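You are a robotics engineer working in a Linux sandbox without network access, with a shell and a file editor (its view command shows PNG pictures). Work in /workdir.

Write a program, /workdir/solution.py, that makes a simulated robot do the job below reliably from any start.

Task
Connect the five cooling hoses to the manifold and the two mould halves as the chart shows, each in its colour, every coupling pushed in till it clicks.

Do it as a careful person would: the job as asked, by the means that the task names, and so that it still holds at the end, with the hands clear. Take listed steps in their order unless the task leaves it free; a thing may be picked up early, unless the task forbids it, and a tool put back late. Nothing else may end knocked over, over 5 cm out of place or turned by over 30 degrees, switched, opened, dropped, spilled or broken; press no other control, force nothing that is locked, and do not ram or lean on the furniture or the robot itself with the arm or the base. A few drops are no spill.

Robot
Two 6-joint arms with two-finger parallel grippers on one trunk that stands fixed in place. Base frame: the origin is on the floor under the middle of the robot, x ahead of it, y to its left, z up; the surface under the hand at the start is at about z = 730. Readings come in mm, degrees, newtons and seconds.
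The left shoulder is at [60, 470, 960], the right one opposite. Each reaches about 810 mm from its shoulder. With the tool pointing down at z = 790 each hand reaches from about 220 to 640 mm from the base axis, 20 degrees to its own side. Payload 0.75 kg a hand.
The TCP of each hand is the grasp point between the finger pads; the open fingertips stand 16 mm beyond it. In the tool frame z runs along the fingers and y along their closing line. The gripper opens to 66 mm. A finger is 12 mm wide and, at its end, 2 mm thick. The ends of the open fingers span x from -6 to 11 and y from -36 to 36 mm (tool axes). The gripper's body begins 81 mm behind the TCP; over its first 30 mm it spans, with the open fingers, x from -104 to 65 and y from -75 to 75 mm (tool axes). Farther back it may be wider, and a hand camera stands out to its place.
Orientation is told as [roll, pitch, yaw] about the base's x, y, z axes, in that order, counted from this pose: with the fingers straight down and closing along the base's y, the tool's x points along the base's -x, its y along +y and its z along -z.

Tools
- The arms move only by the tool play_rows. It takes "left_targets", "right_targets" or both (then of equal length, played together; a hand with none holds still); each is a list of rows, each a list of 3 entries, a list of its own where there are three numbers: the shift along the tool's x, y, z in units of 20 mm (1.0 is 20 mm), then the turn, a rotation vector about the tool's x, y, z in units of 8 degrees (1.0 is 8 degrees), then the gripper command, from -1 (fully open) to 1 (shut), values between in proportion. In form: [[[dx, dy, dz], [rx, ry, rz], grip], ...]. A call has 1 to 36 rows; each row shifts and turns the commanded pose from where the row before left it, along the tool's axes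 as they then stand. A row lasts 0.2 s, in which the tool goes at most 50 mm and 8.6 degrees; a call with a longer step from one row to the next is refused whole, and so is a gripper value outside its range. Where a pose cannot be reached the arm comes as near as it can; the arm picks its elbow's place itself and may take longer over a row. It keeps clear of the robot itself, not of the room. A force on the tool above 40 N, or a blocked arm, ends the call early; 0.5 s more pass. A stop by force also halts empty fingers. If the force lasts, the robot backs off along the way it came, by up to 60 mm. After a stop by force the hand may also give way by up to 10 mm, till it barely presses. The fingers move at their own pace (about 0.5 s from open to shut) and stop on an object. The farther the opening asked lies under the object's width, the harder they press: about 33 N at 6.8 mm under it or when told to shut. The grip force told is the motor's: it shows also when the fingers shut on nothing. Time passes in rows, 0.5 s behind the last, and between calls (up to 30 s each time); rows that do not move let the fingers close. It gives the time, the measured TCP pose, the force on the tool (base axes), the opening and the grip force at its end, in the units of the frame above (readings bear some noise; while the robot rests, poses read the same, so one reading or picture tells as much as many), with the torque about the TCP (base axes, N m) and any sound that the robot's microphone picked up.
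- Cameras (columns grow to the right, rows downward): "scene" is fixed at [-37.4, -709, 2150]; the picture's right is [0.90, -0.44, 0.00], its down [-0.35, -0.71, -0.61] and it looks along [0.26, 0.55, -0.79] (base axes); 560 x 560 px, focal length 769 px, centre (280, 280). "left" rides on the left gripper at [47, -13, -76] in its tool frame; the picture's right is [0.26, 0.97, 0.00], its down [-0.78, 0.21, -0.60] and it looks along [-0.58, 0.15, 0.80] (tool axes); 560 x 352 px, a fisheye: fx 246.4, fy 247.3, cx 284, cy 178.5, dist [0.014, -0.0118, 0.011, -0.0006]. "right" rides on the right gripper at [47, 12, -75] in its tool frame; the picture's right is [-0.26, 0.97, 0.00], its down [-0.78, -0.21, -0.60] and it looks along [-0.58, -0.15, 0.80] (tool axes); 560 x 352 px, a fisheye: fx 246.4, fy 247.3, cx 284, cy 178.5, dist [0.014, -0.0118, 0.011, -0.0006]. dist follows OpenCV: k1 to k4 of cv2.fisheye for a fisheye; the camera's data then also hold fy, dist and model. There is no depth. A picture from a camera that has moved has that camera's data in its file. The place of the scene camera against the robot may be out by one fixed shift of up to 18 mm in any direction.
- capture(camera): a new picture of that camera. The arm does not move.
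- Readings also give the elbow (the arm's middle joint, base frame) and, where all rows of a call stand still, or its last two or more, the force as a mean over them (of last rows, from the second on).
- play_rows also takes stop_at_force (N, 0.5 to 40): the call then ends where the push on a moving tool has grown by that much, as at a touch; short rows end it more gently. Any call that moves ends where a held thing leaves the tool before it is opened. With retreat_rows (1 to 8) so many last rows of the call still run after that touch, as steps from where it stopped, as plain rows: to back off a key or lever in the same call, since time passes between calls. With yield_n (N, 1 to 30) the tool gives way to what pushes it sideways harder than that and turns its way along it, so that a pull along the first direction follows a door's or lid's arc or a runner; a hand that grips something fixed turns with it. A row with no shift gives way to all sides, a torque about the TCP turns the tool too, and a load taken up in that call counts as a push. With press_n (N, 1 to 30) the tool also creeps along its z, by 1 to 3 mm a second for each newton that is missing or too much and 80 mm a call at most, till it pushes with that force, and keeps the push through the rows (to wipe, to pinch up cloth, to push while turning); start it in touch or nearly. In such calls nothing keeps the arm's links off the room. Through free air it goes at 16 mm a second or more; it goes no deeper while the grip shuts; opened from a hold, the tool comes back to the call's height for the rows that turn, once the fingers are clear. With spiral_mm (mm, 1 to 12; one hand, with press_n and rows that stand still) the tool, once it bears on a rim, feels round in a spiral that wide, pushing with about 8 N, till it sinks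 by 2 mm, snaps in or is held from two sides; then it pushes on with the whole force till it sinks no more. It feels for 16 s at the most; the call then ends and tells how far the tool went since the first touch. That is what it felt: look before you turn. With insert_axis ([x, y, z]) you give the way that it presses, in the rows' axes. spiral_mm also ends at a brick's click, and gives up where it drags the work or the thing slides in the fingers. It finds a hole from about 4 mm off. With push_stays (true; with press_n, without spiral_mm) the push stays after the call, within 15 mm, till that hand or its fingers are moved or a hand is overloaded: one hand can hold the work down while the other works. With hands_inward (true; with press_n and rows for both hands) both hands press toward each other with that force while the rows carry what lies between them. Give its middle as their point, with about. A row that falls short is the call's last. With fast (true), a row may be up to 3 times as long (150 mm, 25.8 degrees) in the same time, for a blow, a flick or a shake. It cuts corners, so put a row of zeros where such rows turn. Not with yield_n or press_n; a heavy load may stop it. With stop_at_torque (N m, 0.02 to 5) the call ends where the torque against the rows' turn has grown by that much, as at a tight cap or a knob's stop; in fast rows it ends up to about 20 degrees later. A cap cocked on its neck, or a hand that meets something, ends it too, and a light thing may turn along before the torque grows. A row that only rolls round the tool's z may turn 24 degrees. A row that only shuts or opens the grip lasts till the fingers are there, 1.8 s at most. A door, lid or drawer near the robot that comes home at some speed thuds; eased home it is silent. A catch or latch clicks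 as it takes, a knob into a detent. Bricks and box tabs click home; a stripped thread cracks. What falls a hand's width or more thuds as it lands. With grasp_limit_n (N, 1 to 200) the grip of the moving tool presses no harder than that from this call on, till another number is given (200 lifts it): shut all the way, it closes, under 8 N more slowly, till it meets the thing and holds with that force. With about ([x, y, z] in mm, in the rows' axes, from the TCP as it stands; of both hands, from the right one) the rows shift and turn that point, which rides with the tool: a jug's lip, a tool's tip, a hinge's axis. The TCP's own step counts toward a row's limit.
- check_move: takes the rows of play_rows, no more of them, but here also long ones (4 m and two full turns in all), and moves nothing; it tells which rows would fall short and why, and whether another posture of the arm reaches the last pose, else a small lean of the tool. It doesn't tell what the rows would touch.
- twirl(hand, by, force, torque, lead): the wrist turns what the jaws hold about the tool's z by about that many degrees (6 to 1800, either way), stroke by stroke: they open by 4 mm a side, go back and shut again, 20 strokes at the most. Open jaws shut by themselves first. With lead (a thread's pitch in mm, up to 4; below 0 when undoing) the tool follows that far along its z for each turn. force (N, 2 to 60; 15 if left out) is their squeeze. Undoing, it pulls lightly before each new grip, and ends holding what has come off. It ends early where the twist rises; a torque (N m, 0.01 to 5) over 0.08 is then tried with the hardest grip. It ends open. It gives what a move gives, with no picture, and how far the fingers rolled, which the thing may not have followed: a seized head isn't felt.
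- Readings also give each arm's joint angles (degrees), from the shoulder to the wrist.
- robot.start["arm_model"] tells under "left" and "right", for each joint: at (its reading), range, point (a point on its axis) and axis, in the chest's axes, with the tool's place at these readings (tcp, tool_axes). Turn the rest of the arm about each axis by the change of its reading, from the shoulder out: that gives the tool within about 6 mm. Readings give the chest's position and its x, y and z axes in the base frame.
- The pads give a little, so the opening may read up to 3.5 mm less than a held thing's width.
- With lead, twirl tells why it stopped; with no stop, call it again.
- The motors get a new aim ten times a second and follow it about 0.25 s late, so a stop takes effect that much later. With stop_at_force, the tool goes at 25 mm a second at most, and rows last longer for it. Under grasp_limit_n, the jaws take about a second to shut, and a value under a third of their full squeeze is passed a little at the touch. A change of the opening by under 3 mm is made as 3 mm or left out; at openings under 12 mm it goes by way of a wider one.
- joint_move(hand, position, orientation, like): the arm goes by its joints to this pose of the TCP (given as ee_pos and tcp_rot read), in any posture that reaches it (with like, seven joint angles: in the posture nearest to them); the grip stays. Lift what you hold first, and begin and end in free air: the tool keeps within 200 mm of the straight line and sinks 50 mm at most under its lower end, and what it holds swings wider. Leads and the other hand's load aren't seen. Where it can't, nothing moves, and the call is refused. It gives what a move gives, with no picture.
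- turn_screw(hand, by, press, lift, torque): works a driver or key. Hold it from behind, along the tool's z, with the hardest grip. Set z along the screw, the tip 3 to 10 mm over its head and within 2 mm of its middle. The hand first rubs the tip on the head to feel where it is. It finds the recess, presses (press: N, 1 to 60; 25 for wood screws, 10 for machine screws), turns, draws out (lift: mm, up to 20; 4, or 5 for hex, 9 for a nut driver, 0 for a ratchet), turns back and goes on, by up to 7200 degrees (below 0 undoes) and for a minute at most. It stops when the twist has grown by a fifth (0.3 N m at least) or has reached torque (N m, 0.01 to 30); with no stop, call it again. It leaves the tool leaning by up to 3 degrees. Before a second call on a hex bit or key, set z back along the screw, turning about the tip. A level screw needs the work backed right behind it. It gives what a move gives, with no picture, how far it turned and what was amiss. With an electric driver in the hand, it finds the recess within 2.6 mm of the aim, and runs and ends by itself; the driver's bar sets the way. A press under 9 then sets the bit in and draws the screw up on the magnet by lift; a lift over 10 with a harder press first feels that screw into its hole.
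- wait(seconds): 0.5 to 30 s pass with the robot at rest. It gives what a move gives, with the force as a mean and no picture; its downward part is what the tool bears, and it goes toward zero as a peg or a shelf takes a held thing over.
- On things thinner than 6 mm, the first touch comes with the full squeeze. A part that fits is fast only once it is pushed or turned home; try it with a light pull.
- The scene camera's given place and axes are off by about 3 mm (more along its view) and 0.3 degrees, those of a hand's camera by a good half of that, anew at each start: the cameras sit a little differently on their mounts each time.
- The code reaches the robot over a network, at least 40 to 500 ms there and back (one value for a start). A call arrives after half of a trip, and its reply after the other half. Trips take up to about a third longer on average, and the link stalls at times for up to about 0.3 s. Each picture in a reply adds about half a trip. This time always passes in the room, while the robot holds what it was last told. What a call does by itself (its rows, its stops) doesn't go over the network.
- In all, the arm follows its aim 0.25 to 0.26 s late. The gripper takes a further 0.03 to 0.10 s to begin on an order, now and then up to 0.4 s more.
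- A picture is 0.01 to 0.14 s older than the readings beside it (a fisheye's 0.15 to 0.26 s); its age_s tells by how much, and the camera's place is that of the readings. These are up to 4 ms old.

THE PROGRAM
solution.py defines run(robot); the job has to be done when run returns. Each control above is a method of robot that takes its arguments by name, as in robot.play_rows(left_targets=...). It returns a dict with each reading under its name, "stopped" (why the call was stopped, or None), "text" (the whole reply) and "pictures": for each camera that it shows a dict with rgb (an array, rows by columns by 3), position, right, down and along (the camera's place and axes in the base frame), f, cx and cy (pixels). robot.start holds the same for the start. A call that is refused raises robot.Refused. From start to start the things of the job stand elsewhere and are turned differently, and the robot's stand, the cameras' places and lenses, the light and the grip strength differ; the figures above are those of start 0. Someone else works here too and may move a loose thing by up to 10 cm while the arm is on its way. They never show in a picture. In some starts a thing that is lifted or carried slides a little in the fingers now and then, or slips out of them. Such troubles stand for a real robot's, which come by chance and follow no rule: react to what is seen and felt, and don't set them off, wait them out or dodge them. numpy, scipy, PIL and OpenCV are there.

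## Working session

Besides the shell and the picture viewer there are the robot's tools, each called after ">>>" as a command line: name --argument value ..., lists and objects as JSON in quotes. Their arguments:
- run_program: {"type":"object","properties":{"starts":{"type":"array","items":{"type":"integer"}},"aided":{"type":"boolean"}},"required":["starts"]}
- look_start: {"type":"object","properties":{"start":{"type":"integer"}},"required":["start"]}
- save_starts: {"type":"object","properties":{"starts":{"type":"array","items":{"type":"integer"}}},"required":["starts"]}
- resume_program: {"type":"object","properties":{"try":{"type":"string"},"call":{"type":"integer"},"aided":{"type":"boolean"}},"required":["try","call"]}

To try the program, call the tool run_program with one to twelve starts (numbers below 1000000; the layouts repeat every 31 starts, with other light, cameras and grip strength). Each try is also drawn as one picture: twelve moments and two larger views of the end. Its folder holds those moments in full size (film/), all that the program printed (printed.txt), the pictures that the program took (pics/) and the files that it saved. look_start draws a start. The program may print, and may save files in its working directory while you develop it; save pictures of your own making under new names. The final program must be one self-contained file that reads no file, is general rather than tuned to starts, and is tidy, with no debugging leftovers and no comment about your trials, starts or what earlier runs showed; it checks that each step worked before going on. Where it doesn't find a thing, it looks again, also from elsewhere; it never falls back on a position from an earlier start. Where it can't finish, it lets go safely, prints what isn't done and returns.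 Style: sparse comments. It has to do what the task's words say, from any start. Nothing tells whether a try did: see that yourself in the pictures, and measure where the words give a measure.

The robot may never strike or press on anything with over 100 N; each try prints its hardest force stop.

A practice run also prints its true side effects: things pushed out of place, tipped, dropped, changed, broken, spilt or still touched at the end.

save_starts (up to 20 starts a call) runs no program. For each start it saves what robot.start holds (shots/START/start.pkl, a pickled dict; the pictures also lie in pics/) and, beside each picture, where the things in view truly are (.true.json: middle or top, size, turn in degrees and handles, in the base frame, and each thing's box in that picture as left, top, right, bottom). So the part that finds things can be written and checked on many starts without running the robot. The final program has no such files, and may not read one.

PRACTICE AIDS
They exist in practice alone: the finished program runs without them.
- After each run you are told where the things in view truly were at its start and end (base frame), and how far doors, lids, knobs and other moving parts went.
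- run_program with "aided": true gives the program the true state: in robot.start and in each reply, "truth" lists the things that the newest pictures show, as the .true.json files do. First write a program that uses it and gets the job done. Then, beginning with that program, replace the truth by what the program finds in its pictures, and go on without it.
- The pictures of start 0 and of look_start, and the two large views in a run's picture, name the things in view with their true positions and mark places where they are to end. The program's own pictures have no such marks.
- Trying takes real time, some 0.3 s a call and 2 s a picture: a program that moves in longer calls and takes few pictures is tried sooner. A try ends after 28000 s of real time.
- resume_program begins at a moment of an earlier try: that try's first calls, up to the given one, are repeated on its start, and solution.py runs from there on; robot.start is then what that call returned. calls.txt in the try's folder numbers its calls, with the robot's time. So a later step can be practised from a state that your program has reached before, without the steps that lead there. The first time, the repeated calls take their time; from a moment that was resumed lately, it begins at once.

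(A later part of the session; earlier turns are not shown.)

```bash
cd /workdir; cat src/g_act.py
```

```text
# ---------------------------------------------------------------- handling the hoses

def sighted(views, grasp, within):
    """The grasp, moved to where close pictures show the thing."""
    if grasp.coupling:
        guess = grasp.coupling
        if grasp.grounded and abs(rise_of(guess.axis)) < 8:
            guess = replace(guess, centre=np.r_[guess.centre[:2], SLEEVE_RADIUS], axis=heading(yaw_of(guess.axis)))
        seen = CouplingFit(views, guess).solve([5, 5, 2 * len(views)], [8, 3 * len(views)])
        pr('hover', seen.centre, seen.centre - grasp.coupling.centre, '%.0f %.0f m %.2f' % (yaw_of(seen.axis), rise_of(seen.axis), seen.match), truth_near(seen.centre))
        if seen.match > .25 and seen.is_near(grasp.coupling, within, 20):
            return grasp.moved_to(seen)
    else:
        offsets = np.outer(np.arange(-within, within + .1, .5), unit(cross(UP, grasp.axis)))
        strips = grasp.middle + offsets[:, None] + np.outer(np.arange(-12, 13, 3), grasp.axis)
        shown = sample(views[-1].maps, views[-1].project(strips))[..., COLOURS.index(grasp.colour)].mean(1)
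        shown = ndi.gaussian_filter1d(shown, 5, mode='constant')
        best = np.argmax(shown - norm(offsets) / 60)
        pr('hover hose', offsets[best], '%.2f' % shown[best])
        if shown[best] > .45:
            return replace(grasp, middle=grasp.middle + offsets[best])
    raise Setback('it is not where it was')


def touch_down(rig, arm, pose, start, beyond):
    """Lowers the fingers by steps till they bear on something or are so far beyond the pose. Gives their height over it."""
    height = np.inf
    for distance in np.arange(start, -beyond - 10, -3.):
        rig.move(arm, backed_off(pose, distance), free=False, pace=5)
        last, height = height, arm.pose()[2] - pose[2]
        pr('down', distance, arm.pose() - pose, arm.force)
        if height < -beyond:
            break
        if last - height < 1.2:
            rig.move(arm, arm.pose(), free=False)
            break
    return height


def pick(rig, grasp):
    """Looks at the thing from close by, lowers the fingers round it and shuts them. Gives the grasp as made."""
    arm, other = grasp.arm, rig.other(grasp.arm)
    above, hover, _ = grasp.way_in()
    arm.grip = 1 - grasp.opening / 33
    rig.swing({arm: above, other: PARKED[other.side]})
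    side_views = []
    if grasp.coupling and not (grasp.grounded and abs(rise_of(grasp.axis)) < 8):
        across = unit(cross(UP, grasp.axis))
        rig.move(arm, moved(hover, 20 * UP - 40 * np.copysign(1, across[0]) * across), rest=2)
        side_views.append(rig.look(arm))
    rig.move(arm, hover, rest=2)
    grasp = sighted([*side_views, rig.look(arm)], grasp, 14)
    rig.move(arm, backed_off(grasp.pose(), 24), rest=2)
    with suppress(Setback):
        grasp = sighted([*side_views, rig.look(arm)], grasp, 8)
    pose = grasp.pose()
    rig.move(arm, backed_off(pose, 24), rest=2)
    rig.settle(arm, backed_off(pose, 22))
    if touch_down(rig, arm, pose, 5, 5 if grasp.grounded else -1) > 4.5 + abs(grasp.roll) / 8:
        raise Setback('the fingers came down on something')
    rig.jaws(arm, 0 if grasp.coupling else 3)
    pr('shut', arm.opening, arm.pose() - pose, arm.force)
    if not -3.6 < arm.opening - 2 * grasp.radius < 1:
        raise Setback('the fingers did not shut on it')
    arm.laden = True
    return grasp


def carry(rig, arm, way):
    """Follows the poses with a hose in the hand. Goes back along them if it is caught."""
    for n, pose in enumerate(way):
        with suppress(Setback):
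            rig.move(arm, pose, pace=12, free=False)
        pr('carry', n, arm.pose()[:3] - pose[:3], arm.force, arm.opening)
        if norm(arm.pose()[:3] - pose[:3]) > 17:
            rig.move(arm, *way[max(n - 1, 0)::-1], pace=12, free=False)
            lower(rig, arm)
            rig.jaws(arm, 25)
            arm.laden = False
            raise Setback('the hose is caught')
        arm.learn_sag()


def lower(rig, arm):
    """Lowers a hand by steps, till the fingers are on the table or on what lies there."""
    pose = arm.pose()
    for height in (30, 22, 15, 9):
        rig.move(arm, at_height(pose, height), free=False, pace=8)
        if arm.pose()[2] > height + 4:
            return


def let_go(rig, arm):
    """Opens the fingers and draws the hand up out of the hoses."""
    rig.jaws(arm, max(25, arm.opening))
    arm.laden = False
    clear = backed_off(arm.pose(), 45)
    rig.move(arm, clear, at_height(clear, max(clear[2], TRAVEL_HEIGHT)), pace=14)


def push(rig, arm, aim, force):
    """Pushes toward the socket while the hand circles about a pose, a little under it, so that the coupling does not jam."""
    aim = np.r_[arm.pose()[0] + 1, aim[1], aim[2] - .08 * force, aim[3:]]
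    circle = [moved(aim, (turn / 4, .1 * force * np.sin(turn), .2 * force * np.cos(turn))) for turn in np.arange(1, 7) * np.pi / 3]
    with suppress(Setback):
        rig.move(arm, *circle, moved(aim, 2 * AHEAD), free=False, force=min(force, arm.hardest_push(arm.q)) * AHEAD)


def push_home(rig, arm, goal, forces):
    """Pushes ever harder till a click is heard or the fingers have slid to the goal, and steers them to stay in line with it."""
    aim = goal.copy()
    for force in forces:
        if rig.clicked or arm.pose()[0] > goal[0]:
            break
        aim[1:3] += .8 * (goal - arm.pose())[1:3]
        push(rig, arm, aim, force)
        pr('push', force, (arm.pose() - goal)[:3] + 15 * AHEAD, arm.force)
    relax(rig, arm)


def relax(rig, arm):
    for _ in range(3):
        with suppress(Setback):
            return rig.move(arm, arm.pose(), free=False)


def push_from_behind(rig, arm, rear):
    """Takes the hose at a coupling's rear, where the fingers cannot slide, and pushes till it clicks. Tells whether it was there."""
    for back, higher in ((6, 2), (-1, 1.5), (7, 4)):
        if rig.clicked:
            break
        pose = backed_off(moved(rear, -back * AHEAD), -3)
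        rig.jaws(arm, 23)
        rig.move(arm, pose, pace=6)
        rig.settle(arm, pose)
        rig.jaws(arm, 0)
        pr('ferrule', arm.opening, arm.pose() - pose)
        if arm.opening < 4:
            return False
        push_home(rig, arm, moved(pose, (15 + back, 0, higher)), (12, 17, 21, 25, 28))
    return True


def reseat(rig, coupling):
    """Pushes a coupling home that stands out of its socket. Tells whether it was there."""
    options = [(*plugging_pose(arm, coupling.socket, 20), arm) for arm in rig.arms]
    pose, _, arm = min(options, key=lambda option: option[1] + 100 * (option[2].spare_reach(option[0]) < 10))
    pose[0], pose[2] = coupling.centre[0] - HALF_COUPLING, pose[2] + MOUTH[2]
    arm.grip, rig.clicked = 1 - 23 / 33, False
    rig.swing({arm: at_height(backed_off(pose, 55), TRAVEL_HEIGHT), rig.other(arm): PARKED[rig.other(arm).side]})
    rig.move(arm, backed_off(pose, 55), rest=2)
    seen = SeatedFit([rig.look(arm)], coupling).solve([4, 4, .5], [5, 1])
    pr('reseat', coupling.socket, seen.centre - SOCKETS[coupling.socket], seen.match, truth_near(seen.centre))
    if seen.match > .3:
        pose[:2] = seen.at(-HALF_COUPLING)[:2]
    rig.move(arm, backed_off(pose, 20))
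    return push_from_behind(rig, arm, pose)


class Plugging:
    """Brings the coupling in a hand into a socket by sight and pushes it home."""
    NUDGES = ((0, 0), (0, 1), (0, 2.6), (0, -2.6), (2.6, 0), (-2.6, 0), (0, 0))
    LOOKOUTS = ((-24, 0, 0), (-28, 0, -5), (-20, 2, 3), (-32, -3, 2), (-18, 0, -6))

    def __init__(self, rig, grasp, socket):
        self.rig, self.arm, self.socket = rig, grasp.arm, socket
        self.mouth = SOCKETS[socket] + MOUTH
        self.way = way_to_socket(grasp, socket)
        p, R = tool_frame(grasp.pose() if grasp.grounded else np.r_[self.arm.pose()[:3], grasp.pose()[3:]])
        centre = (grasp.coupling.centre - p) @ R * [1, 0, 1]
        self.held = self.taken = replace(grasp.coupling, centre=centre, axis=grasp.coupling.axis @ R)
        self.farther = self.arm.farther

    def held_tip(self):
        """The tip in the tool frame. One finger hides part of the coupling, which so seems to lie toward the other."""
        tip = self.held.at(HALF_COUPLING)
        return tip + self.farther * unit(tip - self.arm.camera) + .03 * self.arm.camera * LEFT

    def tip(self):
        p, R = tool_frame(self.arm.pose())
        return p + R @ self.held_tip() - self.mouth

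    def pose_for(self, *tip):
        """The hand's pose with the coupling along the socket's axis and its tip so far from the mouth."""
        R = tool_frame(self.way[-1])[1]
        R = rot(cross(R @ self.held.axis, AHEAD)) @ R
        return pose_of(self.mouth + tip - R @ self.held_tip(), R)

    def look_from(self, tip):
        """A picture with the tip at about this place, where the near finger leaves the socket in sight."""
        tip = rot(AHEAD * np.radians(self.way[-1][5])) @ (tip + .3 * self.arm.camera * LEFT)
        self.rig.move(self.arm, self.pose_for(*tip), rest=2)
        if self.arm.opening < 11:
            raise Setback('the coupling slipped out')
        return self.rig.look(self.arm)

    def see_coupling(self):
        """Sees against the table how the coupling sits in the fingers."""
        view = self.look_from((-46, 0, -10))
        p, R = view.tool
        seen = replace(self.taken, centre=p + R @ self.taken.centre, axis=R @ self.taken.axis)
        axes = np.c_[seen.axis, R[:, 1], cross(seen.axis, R[:, 1])]
        seen = CouplingFit([view], seen, blur=.6, between_fingers=True).solve([4, 1.5, .3], [1, 6], axes)
        self.held = replace(seen, centre=(seen.centre - p) @ R, axis=seen.axis @ R)
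        pr('held', self.held.centre, 'from', self.taken.centre, 'ang', np.degrees(np.arcsin(self.held.axis[1:])), '%.0f' % np.degrees(np.arcsin(self.taken.axis[2])), 'm %.2f' % seen.match, view.sockets, 'now', self.tip(), truth_near(seen.centre))
        if seen.match < .3:
            raise Setback('the coupling is not seen in the fingers')
        if room_clearance(self.arm, self.pose_for(8, 0, 0), hand_points(15)) < 0 or self.arm.spare_reach(self.pose_for(8, 0, 0)) < 5:
            raise Setback('the coupling sits badly in the fingers')

    def see_socket(self):
        for n, tip in enumerate(self.LOOKOUTS):
            sockets = self.look_from(tip).sockets
            pr('rings', sockets, self.tip())
            if self.socket in sockets or sockets and n >= 2:
                return
        raise Setback('the socket is not seen')

    def enter(self, across):
        """Tells whether the tip found the socket's mouth, and then pushes on till it clicks or the fingers slide."""
        rig, arm = self.rig, self.arm
        for depth in (-14, -8, -3.5):
            rig.move(arm, self.pose_for(depth, *across))
        pr('near', self.tip())
        rig.move(arm, self.pose_for(2, *across), free=False, pace=2)
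        pr('touch', self.tip(), arm.force)
        aim, depths = self.pose_for(LATCH_DEPTH + 1, *across), []
        for force in (6, 10, 13):
            push(rig, arm, aim, force)
            pr('push', force, self.tip(), arm.force)
            aim[1:3] = arm.pose()[1:3]
            depths.append(self.tip()[0])
            gain = depths[-1] - depths[0]
            if rig.clicked or force > 6 and (depths[-1] > 6.5 or gain > 2):
                push_home(rig, arm, aim, (14, 17, 20, 23))
                return True
            if force > 6 and depths[-1] < 2.5 and gain < 1:
                break
        relax(rig, arm)
        return False

    def find_mouth(self):
        for across in self.NUDGES:
            self.see_coupling()
            self.see_socket()
            if self.enter(np.array(across)):
                self.arm.farther += .5 * np.clip(self.farther - self.arm.farther, -3, 3)
                return
            # The tip met the face, which tells how far from the camera it truly is.
            self.farther -= 1.15 * np.clip(self.tip()[0] - .5, -4, 4)
            pr('missed', self.farther)
            self.rig.move(self.arm, self.pose_for(-12, 0, 0), pace=4)
        raise Setback('the coupling does not go in')

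    def put_back(self):
        """Lays the coupling down as it lay, but beyond its socket, so that the hose is not pushed toward the table's edge."""
        pose, place = self.arm.pose(), self.way[1].copy()
        side = np.sign(place[3])
        place[1] = side * max(side * place[1], side * pose[1] + 70)
        self.rig.move(self.arm, moved(pose, -20 * AHEAD), self.way[-2], place, pace=10, free=False)

    def run(self):
        rig, arm = self.rig, self.arm
        carry(rig, arm, self.way[:-1])
        rig.clicked = False
        try:
            self.find_mouth()
        except Setback:
            if not rig.clicked:
                self.put_back()
                raise
        rig.plugged.add(self.socket)
        arm.laden = False
        rear = self.mouth + (min(self.tip()[0], 7) - 2 * HALF_COUPLING) * AHEAD
        push_from_behind(rig, arm, np.r_[rear, self.pose_for(0, 0, 0)[3:]])
        if not rig.clicked:
            raise Setback('the coupling did not click')
```

```bash
cd /workdir; cat src/h_job.py
```

```text
# ---------------------------------------------------------------- the job

class Job:
    ROUNDS = 45

    def __init__(self, robot):
        self.rig = Rig(robot)
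        self.plugged = self.rig.plugged
        self.hoses, self.failures = [], []
        self.survey = None
        self.vain_rounds, self.shifts = 0, Counter()
        self.reseated, self.doubtful = [], []

    def all_plugged(self):
        return len(self.plugged) == len(SOCKETS)

    def find_mould(self):
        """Looks for the manifold's rings from several places, then shows the sockets to both hands."""
        rig = self.rig
        left, right = rig.arms
        for x, y, pitch in ((350, 220, 5), (300, 100, 5), (400, 320, 5), (280, 200, 25), (420, 120, 20), (300, 380, 20), (400, 20, 10)):
            rig.swing({left: np.array([x, y, 210, 0, pitch, 0.]), right: np.array([330, -300, 210, 0, 5, 0.])})
            rig.look(left)
            if rig.calibration.found:
                self.tour(SURVEY_STOPS[::-1])
                return

    def tour(self, stops):
        views = []
        for arm in self.rig.arms:
            arm.grip = -1.
        for stop in stops:
            self.rig.swing(dict(zip(self.rig.arms, stop)))
            views += [self.rig.look(arm) for arm in self.rig.arms]
        return views

    def look_round(self):
        """Surveys the table, from other places after rounds that brought nothing."""
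        aside = (0, 0, 35, -35)[self.vain_rounds % 4]
        self.survey = Survey(self.tour(SURVEY_STOPS + aside * np.array([0, 1, 0, -.25, 0, 0])))
        self.hoses = [hose for colour in COLOURS for hose in self.survey.hoses(colour, self.plugged, self.hoses)]
        show(self)

    def options(self, moves):
        """The cheapest moves, each with a cost and a grasp to plug its end at once, or with none to shift the end first."""
        for move in sorted(moves, key=Move.cost)[:8]:
            hose, end = move.hose, move.hose.end(move.which)
            if move.pushing and self.vain_rounds < 8:
                continue
            cost = move.sequel - hose.line[:, 0].mean() / 100 + 3 * (not hose.sure)
            yield cost + Move.SHIFT + 1.5 * (1 + self.shifts[move.socket]), move, None
            known = end and (hose.sure or not hose.sockets())
            grasp = known and plan_plugging(self.rig.arms, self.hoses, hose, end, move.socket, self.failures)
            pr('  option', hose.colour, move.which, move.socket, '%.0f' % hose.line[:, 0].mean(), 'snags %.1f cover %.1f sequel %.1f' % (move.snags, move.cover, move.sequel), grasp and '%s %.1f' % (grasp.arm.side, grasp.cost))
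            if grasp:
                yield cost + move.snags + .4 * grasp.cost, move, grasp

    def plug(self, grasp, socket):
        pr('PLUG', grasp.colour, socket, grasp.arm.side, grasp.pose(), grasp.opening, tag('plug' + socket))
        self.failures.append(grasp)
        Plugging(self.rig, pick(self.rig, grasp), socket).run()
        self.failures.pop()
        self.reseated.clear()
        self.shifts.clear()
        self.vain_rounds = 0

    def shift(self, grasp, way, socket):
        """Lays an end that is hidden, snagged, hemmed in or out of reach at a better place."""
        pr('SHIFT', grasp.colour, socket, grasp.arm.side, grasp.coupling is not None, grasp.pose(), grasp.opening, 'by', way[1][:4], '%.0f' % way[2][2], 'to', way[-1][:4], tag('shift'))
        self.failures.append(grasp)
        self.shifts[socket] += 1
        pick(self.rig, grasp)
        carry(self.rig, grasp.arm, way[:-1])
        lower(self.rig, grasp.arm)
        grasp.arm.laden = False

    def step(self):
        """Makes the cheapest move. Hoses that are begun, behind the sockets' face or at the table's edge go first."""
        self.vain_rounds += 1
        order = Order(self.hoses)
        moves = list(order.moves(order.unfinished, order.legs))
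        pressing = ([move for move in moves if move.hose.sockets()],
                    [move for move in moves if move.hose.line[:, 0].max() > 5],
                    [move for move in moves if move.hose.line[:, 0].min() < TABLE_EDGE + 18])
        for group in (*pressing, moves) if self.vain_rounds % 5 else (moves,):
            for _, move, grasp in sorted(self.options(group), key=lambda option: option[0]):
                if grasp:
                    return self.plug(grasp, move.socket)
                plan = Shift(self.rig.arms, self.hoses, order.legs, move, self.failures).plan(self.survey)
                if plan:
                    return self.shift(*plan, move.socket)

    def look_at_seats(self):
        """The plugged couplings that stand farther out than their neighbours or are not seen, and the sockets of the latter."""
        rig, proud, unseen = self.rig, {}, set(self.plugged)
        for side, sockets, pose in CHECK_STOPS:
            arm, sockets = rig.arms[SIDES.index(side)], self.plugged & set(sockets)
            if sockets:
                arm.grip = -1.
                rig.swing({arm: at_height(pose, TRAVEL_HEIGHT), rig.other(arm): PARKED[rig.other(arm).side]})
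                rig.move(arm, pose, rest=2)
                view = rig.look(arm)
                fits = [SeatedFit([view], seated_in(socket)).solve([5, 4, .5], [5, 1]) for socket in sorted(sockets)]
                pr('seats', *['%s %s %.2f' % (f.socket, f.centre - SOCKETS[f.socket], f.match) for f in fits])
                fits = [fit for fit in fits if fit.match > .3]
                usual = np.median([fit.centre[0] for fit in fits] + [-SEATED])
                unseen -= {fit.socket for fit in fits}
                proud.update({fit.socket: fit for fit in fits if fit.centre[0] < usual - 2})
        return [*proud.values(), *map(seated_in, sorted(unseen))], unseen

    def check_seats(self):
        """Pushes doubtful couplings home again, twice at the most. Tells whether none was left to push."""
        self.doubtful, unseen = self.look_at_seats()
        couplings = [coupling for coupling in self.doubtful if self.reseated.count(coupling.socket) < 2]
        for coupling in couplings:
            pr('RESEAT', coupling.socket, coupling.centre, tag('reseat'))
            self.reseated.append(coupling.socket)
            if not reseat(self.rig, coupling):
                self.plugged -= unseen & {coupling.socket}
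            self.clear_hands()
        return not couplings

    def clear_hands(self):
        """Lays down what a hand still holds, and lifts both hands clear."""
        for arm in self.rig.arms:
            if arm.laden and arm.opening > 3:
                with suppress(Setback):
                    lower(self.rig, arm)
            for _ in range(3):
                if arm.laden or arm.pose()[2] < TRAVEL_HEIGHT - 25:
                    with suppress(Setback):
                        let_go(self.rig, arm)

    def work(self):
        """Works by rounds till all couplings are seen to be home, and tells whether they are."""
        troubled = False
        for _ in range(self.ROUNDS):
            try:
                if not self.rig.calibration.found:
                    self.find_mould()
                    continue
                if troubled or self.vain_rounds % 4 == 3 or self.all_plugged():
                    troubled = False
                    if self.check_seats() and self.all_plugged():
                        self.rig.swing({arm: PARKED[arm.side] for arm in self.rig.arms})
                        return True
                if not self.all_plugged():
                    tag('survey')
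                    self.look_round()
                    self.step()
            except Setback as setback:
                print('Setback:', setback)
                pr('SETBACK', setback)
                troubled = any(arm.pose()[2] < CARRY_HEIGHT + 20 and arm.grip > 0 for arm in self.rig.arms)
            self.clear_hands()
        return False
```

```bash
cd /workdir; cat src/f_plan.py
```

```text
# ---------------------------------------------------------------- planning grasps

def box_points(low, high, spacing=16):
    return np.array(list(product(*[np.linspace(a, b, int((b - a) / spacing) + 2) for a, b in zip(low, high)])))


FINE_FINGER = np.array([np.interp(np.arange(-FINGER_TIP, 78, 6), -FINGER[:, 0], column) for column in FINGER.T]).T
HAND_BODY = np.vstack([box_points((-24, -75, -79), (24, 75, -78)), box_points((-33, -75, -101), (33, 75, -100)),
                       box_points((42, -30, -95), (66, 30, -65)), box_points((-104, -35, -91), (-60, 35, -90))])


def hand_points(opening):
    return np.vstack([finger_points(opening, FINE_FINGER)[:, :, [0, 1, 4, 5, 8, 9]].reshape(-1, 3), HAND_BODY])


def room_clearance(arm, pose, points):
    """How far the hand's points keep from all that is fixed, less a margin that grows toward the wrist."""
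    p, R = tool_frame(pose)
    places = points @ R.T + p
    distances = [block_distance(places), box_distance(arm.calibration.to_base(places, R)[0], *ROBOT_STAND)]
    distances += [box_distance(places, *box) for box in KEEP_OUT]
    return (np.min(distances, 0) - .05 * norm(points - HELD_POINT)).min()


def feasible(arm, poses, opening):
    """Whether the hand can follow the poses without a limit, a wrist flip or a knock."""
    if min(map(arm.spare_reach, poses)) < 10:
        return False
    q = arm.joints(poses[0])
    path = np.array([q] + arm.path(poses[1:], poses[0], q))
    if not arm.chain.well_within_limits(path) or np.abs(np.diff(path, axis=0)).max() > np.radians(30):
        return False
    points = hand_points(opening)
    return all(arm.spare_reach(pose) > 10 and room_clearance(arm, pose, points) > 1
               for a, b in zip(poses, poses[1:]) for pose in np.linspace(a, b, 4))


def backed_off(pose, distance):
    return moved(pose, -distance * tool_frame(pose)[1][:, 2])


def at_height(pose, height):
    return np.r_[pose[:2], height, pose[3:]]


def hose_balls(hoses, held=None, around=None):
    """Middles and radii of balls that fill the hoses, but for the stretch of one that is to be grasped."""
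    balls = [np.zeros((0, 4))]
    for hose in hoses:
        line = hose.fine_line()
        own = [np.c_[line, np.full(len(line), HOSE_RADIUS)]]
        own += [np.c_[end.at(np.arange(-20, 21, 5)), [5, 5, 7, 8, 8, 8, 7, 4, 4]] for end in hose.ends]
        own = np.vstack(own)
        balls.append(own[norm(own[:, :3] - around) > 40] if hose is held else own)
    return np.vstack(balls)


def ball_clearance(pose, opening, balls):
    """How far the balls keep from the space that the finger ends sweep."""
    p, R = tool_frame(pose)
    x, y, z = ((balls[:, :3] - p) @ R).T
    outside = np.c_[np.abs(x) - 6 - .3 * np.clip(FINGER_TIP - z, 0, 40), np.abs(y) - opening / 2 - 2, z - FINGER_TIP]
    return np.min(norm(np.maximum(outside, 0)) + np.minimum(outside.max(1), 0) - balls[:, 3], initial=30)


def headroom(pose, coupling, balls):
    """How far the balls over a coupling keep from the space that it sweeps when the hand backs off."""
    p, R = tool_frame(pose)
    balls = balls[balls[:, 2] > coupling.centre[2] + 6]
    ends = np.sort((coupling.at([-HALF_COUPLING, HALF_COUPLING]) - p) @ R[:, 0])
    return np.min(box_distance((balls[:, :3] - p) @ R[:, :2], (ends[0], -7), (ends[1], 7)) - balls[:, 3], initial=30)


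@dataclass(eq=False)
class Grasp:
    """A way to take a coupling or, with no coupling given, a stretch of hose."""
    arm: Arm
    colour: str
    middle: np.ndarray
    axis: np.ndarray
    pitch: float
    roll: float
    opening: float
    coupling: Coupling = None
    cost: float = 0.
    turns: int = 0
    draw: np.ndarray = None

    @property
    def radius(self):
        return SLEEVE_RADIUS if self.coupling else HOSE_RADIUS

    @property
    def grounded(self):
        return self.middle[2] < SLEEVE_RADIUS + 5 and self.middle[0] > TABLE_EDGE

    def pose(self):
        """The pose in which the shut fingers just reach what the thing lies on."""
        pose = np.r_[self.middle, yaw_of(self.axis) + 360 * self.turns, self.pitch + rise_of(self.axis), self.roll]
        p, R = tool_frame(pose)
        lowest = (finger_points(2 * self.radius, FINGER[:1]) @ R[2] + p[2]).min()
        floor = 0 if self.grounded and not self.coupling else self.middle[2] - SLEEVE_RADIUS
        return backed_off(pose, (floor - lowest) / -R[2, 2])

    def way_in(self):
        pose = self.pose()
        return [at_height(backed_off(pose, 55), TRAVEL_HEIGHT), backed_off(pose, 55), pose]

    def way_out(self):
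        pose = self.pose()
        lifted = backed_off(pose, 55)
        return [lifted, np.r_[min(lifted[0], -85), lifted[1], max(CARRY_HEIGHT, lifted[2]), pose[3], self.pitch, 0]]

    def moved_to(self, coupling):
        way = np.sign(self.axis @ self.coupling.axis)
        grasp = replace(self, middle=coupling.at((self.middle - self.coupling.centre) @ self.coupling.axis),
                        axis=way * coupling.axis, coupling=coupling)
        return grasp.turned_near(self.pose()[3])

    def turned_near(self, yaw):
        return replace(self, turns=round((yaw - yaw_of(self.axis)) / 360))


def rated_grasps(arms, colour, middle, axis, coupling, balls, pitches, rolls, failures):
    """Grasps at one place that keep clear of the room and the other hoses, each with a cost."""
    balls = balls[norm(balls[:, :3] - middle) < 90]
    for pitch, roll in product(pitches, rolls) if arms else ():
        grasp = Grasp(arms[0], colour, middle, axis, pitch, roll, 0, coupling)
        pose, rated = grasp.pose(), []
        above = headroom(pose, coupling, balls) if coupling else np.inf
        for play in (7, 4.5, 2.5) if above > 1 else ():
            opening = 2 * (grasp.radius + play)
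            hoses = ball_clearance(pose, opening, balls)
            room = room_clearance(arms[0], pose, hand_points(opening)) if hoses > -2 else 0
            if room > 1:
                rated.append((8 / play + 6 * ramp(hoses, 5, -2) ** 2 + 4 * ramp(room, 7, 1) ** 2, opening))
        for arm in arms if rated else ():
            cost, opening = min(rated)
            cost += (roll / 11) ** 2 + 4 * ramp(above, 9, 1) + 3 * ramp(arm.spare_reach(pose), 70, 10)
            cost += sum(3 + 3 * (old.arm is arm) + (old.roll == roll) for old in failures if norm(old.middle - middle) < 20)
            if arm.spare_reach(pose) > 10:
                yield replace(grasp, arm=arm, opening=opening, cost=cost)


def plugging_pose(arm, socket, pitch):
    """The pose at a socket, rolled about its axis to spare the arm's reach and keep the wrist bent, and its cost."""
    def strain(pose):
        q = arm.joints(moved(pose, -30 * AHEAD))
        return (8 * ramp(arm.spare_reach(pose), 120, 10) ** 2 + 3 * ramp(np.degrees(abs(q[4])), 20, 0)
                + 3 * ramp(arm.hardest_push(q), 27, 20) + (pose[5] / 25) ** 2)
    pose = min((np.r_[SOCKETS[socket] - 17 * AHEAD, 0, pitch, roll] for roll in range(-32, 33, 8)), key=strain)
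    return pose, strain(pose)


def way_to_socket(grasp, socket):
    """Poses from the grasp to the socket. The hand turns early, so that the hose bows away from the mould."""
    way = grasp.way_out()
    seated = plugging_pose(grasp.arm, socket, grasp.pitch)[0]
    front = at_height(moved(seated, -55 * AHEAD), CARRY_HEIGHT)
    if grasp.draw is not None:
        way.append(np.r_[grasp.draw, way[-1][2:]])
    return way + [way[-1] + (front - way[-1]) * [.4, .4, .4, .65, .4, .4], front, seated]


def draw_from_edge(hose, end, socket):
    """Where to draw an end first, if the other one would else be swept over the table's edge."""
    far = hose.line[-1 if end is hose.ends[0] else 0]
    if hose.sockets() or far[0] > TABLE_EDGE + 45:
        return None
    taut = max(norm(far - SOCKETS[socket]) + 20, HOSE_LENGTH[hose.colour] + 30) + 30
    aside = np.sign(end.centre[1] - far[1]) * np.sqrt(taut ** 2 - (far[0] + 100) ** 2)
    return np.array([-100, np.clip(far[1] + aside, TABLE_TOP[0][1], TABLE_TOP[1][1])])


def plan_plugging(arms, hoses, hose, end, socket, failures):
    """The best grasp with which a coupling can be carried into a socket, or None."""
    balls = hose_balls(hoses, hose, end.centre)
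    first = hose.ends[0].socket
    usual_yaw = 70 * np.sign(SOCKETS[socket][1] - SOCKETS[first][1]) if first else 0
    pitches, rolls, grasps = (20, 26, 33), (0, 7, -7, 14, -14, 20, -20), []
    strains = {(arm, pitch): plugging_pose(arm, socket, pitch) for arm in arms for pitch in pitches}
    able = [arm for arm in arms if arm.spare_reach(strains[arm, pitches[-1]][0]) > 15]
    for along in (-4, -8, 0):
        for grasp in rated_grasps(able, end.colour, end.at(along), end.axis, end, balls, pitches, rolls, failures):
            grasp.cost += abs(along + 4) / 3 + (grasp.pitch - 20) / 5 + strains[grasp.arm, grasp.pitch][1]
            if grasp.cost < 18:
                grasps.append(grasp.turned_near(usual_yaw))
    for grasp in sorted(grasps, key=lambda grasp: grasp.cost)[:40]:
        if feasible(grasp.arm, grasp.way_in() + way_to_socket(grasp, socket), 16):
            drawing = replace(grasp, draw=draw_from_edge(hose, end, socket))
            return drawing if feasible(grasp.arm, way_to_socket(drawing, socket), 16) else grasp
    return None


# ---------------------------------------------------------------- the order of the work

def loop_depth(socket):
    """How far a finished hose stands out from the sockets' face."""
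    return 73 + .3 * HOSE_LENGTH[COLOUR_AT[socket]]


@lru_cache
def finished_loop(first, second):
    """Roughly where a hose runs once both its ends are plugged, seen from above."""
    a, b = (SOCKETS[socket][:2] - [SEATED + HALF_COUPLING, 0] for socket in (first, second))
    depth, bulge = (loop_depth(first) + a[0]) / .75, unit(a - b) * (230 - norm(a - b)) / 3
    t = np.linspace(0, 1, 50)[:, None]
    return a * (1 - t) ** 2 * (1 + 2 * t) + b * t ** 2 * (3 - 2 * t) + 3 * t * (1 - t) * ((1 - 2 * t) * bulge - [depth, 0])


def snag_cost(line, far, socket, legs):
    """How badly the end at a line's start gets hooked, on its way to a socket, by legs of loops that it passes under."""
    harmless, cost = sorted((far[1], SOCKETS[socket][1])), 0
    for leg in legs:
        along = SOCKETS[leg][1]
        x, y, z = line[np.abs(line[:, 1] - along).argmin()]
        if abs(y - along) < 20 and z < max(10, 52 + .22 * x):
            cost += 10 * ramp(abs(along - np.clip(along, *harmless)), 20, 100) * ramp(x + loop_depth(leg), 10, 45)
    return cost


def end_of(line):
    return line[0] + HALF_COUPLING * unit(line[0] - line[2])


@dataclass(eq=False)
class Move:
    """One end of a hose goes to a socket. Its costs: snags, the end lying under a loop, and all that follows."""
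    hose: Hose
    which: int
    socket: str
    snags: float
    cover: float
    sequel: float = 0.
    pushing: bool = False

    SHIFT = 6.

    def cost(self):
        return min(self.snags + self.cover, self.SHIFT) + self.sequel


class Order:
    """Estimates the cost of the work that is left, which depends on the order of the hoses and the link that each gets."""

    def __init__(self, hoses):
        self.unfinished = frozenset(hose for hose in hoses if len(hose.sockets()) < 2)
        self.plugged = {socket for hose in hoses for socket in hose.sockets()}
        self.legs = frozenset(self.plugged - {socket for hose in self.unfinished for socket in hose.sockets()})
        self.riders = {hose: {other for other in self.unfinished - {hose} if other.lies_on(hose)} for hose in self.unfinished}
        self.least = lru_cache(None)(lambda hoses, legs: min(map(Move.cost, self.moves(hoses, legs)), default=0))

    @staticmethod
    def move(hose, which, socket, line, far, legs):
        gaps = [norm(finished_loop(a, b) - end_of(line)[:2]).min() for _, a, b in CHART if a in legs]
        return Move(hose, which, socket, snag_cost(line, far, socket, legs), Move.SHIFT * ramp(min(gaps, default=99), 35, 15))

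    def first_move(self, hose, which, link, legs):
        """The move of a loose hose's end. It pulls the other end along the row, or pushes it if that lies too near."""
        line, socket = hose.line_from(which), link[which]
        move = self.move(hose, which, socket, line, line[-1], legs)
        way = np.sign(line[-1, 1] - line[0, 1])
        pushed = .72 * HOSE_LENGTH[hose.colour] - way * (line[-1, 1] - SOCKETS[socket][1])
        pulled = int(np.clip(-pushed / Survey.STRIDE, 0, len(line) - 5))
        tail = line[::-1][pulled:pulled + len(line) // 2] + [-15, way * max(pushed, 0), 0]
        second = self.move(hose, 1 - which, link[1 - which], tail, SOCKETS[socket], legs)
        move.pushing = pushed > 80 or end_of(line[::-1])[0] > 0
        move.sequel = second.cost() + 8 * ramp(pushed, -30, 100) + 10 * move.pushing
        return move

    def moves(self, hoses, legs):
        """All ways to go on with these hoses left and these legs of finished loops."""
        for hose, (colour, *link) in product(hoses, CHART):
            if colour != hose.colour or set(link) & (self.plugged | legs) != set(hose.sockets()):
                continue
            if hose.sockets():
                (socket,), line = set(link) - set(hose.sockets()), hose.line_from(1)
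                moves = [self.move(hose, 1, socket, line, line[-1], legs)]
            else:
                link = link if hose.line[0, 1] > hose.line[-1, 1] else link[::-1]
                moves = [self.first_move(hose, which, link, legs) for which in (0, 1)]
            for move in moves:
                move.sequel += 3 * len(self.riders[hose] & hoses) + self.least(hoses - {hose}, legs | set(link))
                yield move


class Shift:
    """Plans how to lay an end of a hose where it lies clear and can be plugged from."""

    def __init__(self, arms, hoses, legs, move, failures):
        self.arms, self.hoses, self.legs, self.failures = arms, hoses, legs, failures
        self.hose, self.socket, self.snagged = move.hose, move.socket, move.snags > 1
        self.line, self.end = move.hose.line_from(move.which), move.hose.end(move.which)
        self.far, self.tethered = self.line[-1, :2], bool(move.hose.sockets())

    def grasps(self, survey):
        """Grasps on the coupling or on the hose behind it, each with the way and the distance to the coupling."""
        line, colour = self.line, self.hose.colour
        outermost = line[:, 0] if self.end else np.minimum.accumulate(line[::-1, 0])[::-1]
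        seen = (survey.at(COLOURS.index(colour), line.copy()) > .6) & (outermost > TABLE_EDGE)
        places = [(self.end.at(-4), self.end.axis, 4, self.end)] if self.end else []
        places += [(line[n], unit(line[n - 2] - line[n + 2]), HALF_COUPLING + n * Survey.STRIDE, None)
                   for n in range(2, len(line) - 8 - 4 * self.tethered, 2) if seen[n - 1:n + 2].all()][:11]
        options = []
        for (middle, toward, ahead, coupling), way in product(places, (1, -1)):
            balls = hose_balls(self.hoses, self.hose, middle)
            snags = snag_cost(line[int(ahead / Survey.STRIDE):], self.far, self.socket, self.legs)
            grasps = list(rated_grasps(self.arms, colour, middle, way * toward, coupling, balls, (0, 20), (0, 13, -13, 26, -26), self.failures))
            for grasp in sorted(grasps, key=lambda grasp: grasp.cost)[:4]:
                options.append((grasp.cost + ahead / 25 + 2 * snags, grasp.turned_near(0), toward, ahead))
        return [option[1:] for option in sorted(options, key=lambda option: option[0])]

    def leash(self, grasp, ahead):
        """How far the hand may go from a plugged other end."""
        return max(HOSE_LENGTH[grasp.colour] - ahead, norm(self.far - grasp.middle[:2]) + 5) if self.tethered else np.inf

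    def places(self, grasp, toward, ahead, drawn):
        """Where the grasped point may go and by how much it turns, the best first."""
        options = np.mgrid[-240:-50:15, -640:140:15, -120:121:15].reshape(3, -1).T.astype(float)
        points, turns = options[:, :2], options[:, 2]
        axes = heading(yaw_of(toward) + turns)[:, :2]
        centres = points + ahead * axes
        now, far = grasp.middle[:2], self.far
        chords = norm(far - points)
        bend_now, bends = wrap(yaw_of(toward) - yaw_of(now - far)), wrap(yaw_of(axes) - yaw_of(points - far))
        others = cKDTree(hose_balls([hose for hose in self.hoses if hose is not self.hose])[:, :2])
        room = np.min([others.query(centres + along * axes)[0] for along in (-20, 0, 20)], 0)
        forward = np.maximum(((points - drawn[:2]) * axes).sum(1), 0)
        costs = (norm(points - drawn[:2]) / 70 + np.abs(turns) / 40 + forward * max(ahead - 100, 0) / 3000
                 + np.abs(centres[:, 1] - SOCKETS[self.socket][1]) / 300 + 3 * ramp(np.minimum(points, centres)[:, 0], -170, -230)
                 + ((bends - bends.clip(*sorted((0, bend_now)))) / 25) ** 2
                 + 9 * ramp(room, 30 + ahead / 8, 6) ** 2 + 2 * ramp(others.query(points)[0], 22, 6)
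                 + np.maximum(box_distance(centres, *LAY_DOWN), 0) + 99 * (chords > self.leash(grasp, ahead)))
        for place in [now + ahead * toward[:2]] + [old.middle[:2] for old in self.failures]:
            costs += 5 * ramp(norm(centres - place), 45, 20)
        if self.tethered:
            # A plugged hose that is laid down slack springs straight, out over the table's edge.
            aside = (centres[:, 1] - far[1]) * np.sign(SOCKETS[self.socket][1] - far[1])
            slack = np.maximum(.82 * HOSE_LENGTH[grasp.colour] - np.abs(aside), 0)
            costs += (slack / 30) ** 2 + 7 * (aside < 0)
        else:
            pushed = np.maximum(norm(far - now) - chords, 0)
            slid = far + pushed[:, None] * unit(far - self.line[-4, :2])
            costs += (pushed / 50) ** 2 + np.maximum(box_distance(slid, *TABLE_TOP) - max(box_distance(far, *TABLE_TOP), 0), 0) / 4
        return options[np.argsort(costs)[:min(250, np.sum(costs < 30))]]

    def can_plug(self, end):
        def can(arm, turn):
            grasp = Grasp(arm, end.colour, end.centre, heading(yaw_of(end.axis) + turn), 26, 0, 16, end).turned_near(0)
            return arm.spare_reach(grasp.pose()) > 30 and feasible(arm, grasp.way_in() + way_to_socket(grasp, self.socket), 16)
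        return any(can(arm, -15) and can(arm, 15) for arm in self.arms)

    def aloft(self, pose, grasp, ahead, extra=0):
        """The pose so high that the drooping end clears the other hoses, as far as a plugged other end allows."""
        rise = np.sqrt(max(self.leash(grasp, ahead) ** 2 - norm(pose[:2] - self.far) ** 2, 0))
        return at_height(pose, max(CARRY_HEIGHT, min(45 + .75 * ahead + extra, TRAVEL_HEIGHT, SOCKET_HEIGHT + rise)))

    def way_back(self, grasp, toward, ahead):
        """Poses that lift the end and draw it back from under other hoses, or out from behind the sockets' face."""
        lifted, drawn = grasp.way_out()
        drawn = moved(drawn, -heading(yaw_of(toward)) * min(ahead + 10, 75) * (grasp.coupling is None))
        if self.line[0, 0] > 0:
            drawn[:2] = min(max(-ahead - 35, -180), drawn[0]), self.line[self.line[:, 0] > 0][-1, 1]
            drawn[3] += wrap(yaw_of(drawn[:2] - self.far) - yaw_of(lifted[:2] - self.far))
        drawn[:2] = drawn[:2].clip(np.add(TABLE_TOP[0], 15), np.subtract(TABLE_TOP[1], (70, 15)))
        drawn[2] = max(lifted[2], self.aloft(drawn, grasp, ahead, 60 * self.snagged)[2])
        return [lifted, drawn]

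    def plan(self, survey):
        """A grasp and the poses to follow with it, or None."""
        def possible(grasp, ahead, way):
            return (all(norm(pose[:2] - self.far) <= self.leash(grasp, ahead) for pose in way)
                    and feasible(grasp.arm, grasp.way_in(), grasp.opening) and feasible(grasp.arm, grasp.way_in() + way, 16))

        options = ((grasp, toward, ahead, self.way_back(grasp, toward, ahead)) for grasp, toward, ahead in self.grasps(survey))
        second_best = None
        for grasp, toward, ahead, (lifted, drawn) in islice((o for o in options if possible(o[0], *o[2:])), 6):
            for place in self.places(grasp, toward, ahead, drawn):
                axis = heading(yaw_of(toward) + place[2])
                useful = self.can_plug(Coupling(grasp.colour, np.r_[place[:2], SLEEVE_RADIUS] + ahead * axis, axis))
                down = np.r_[place[:2], 30, lifted[3] + place[2], drawn[4:]]
                way = [lifted, drawn, self.aloft(down, grasp, ahead), down]
                if (useful or not second_best) and possible(grasp, ahead, way):
                    second_best = grasp, way
                    if useful:
                        return grasp, way
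        return second_best
```

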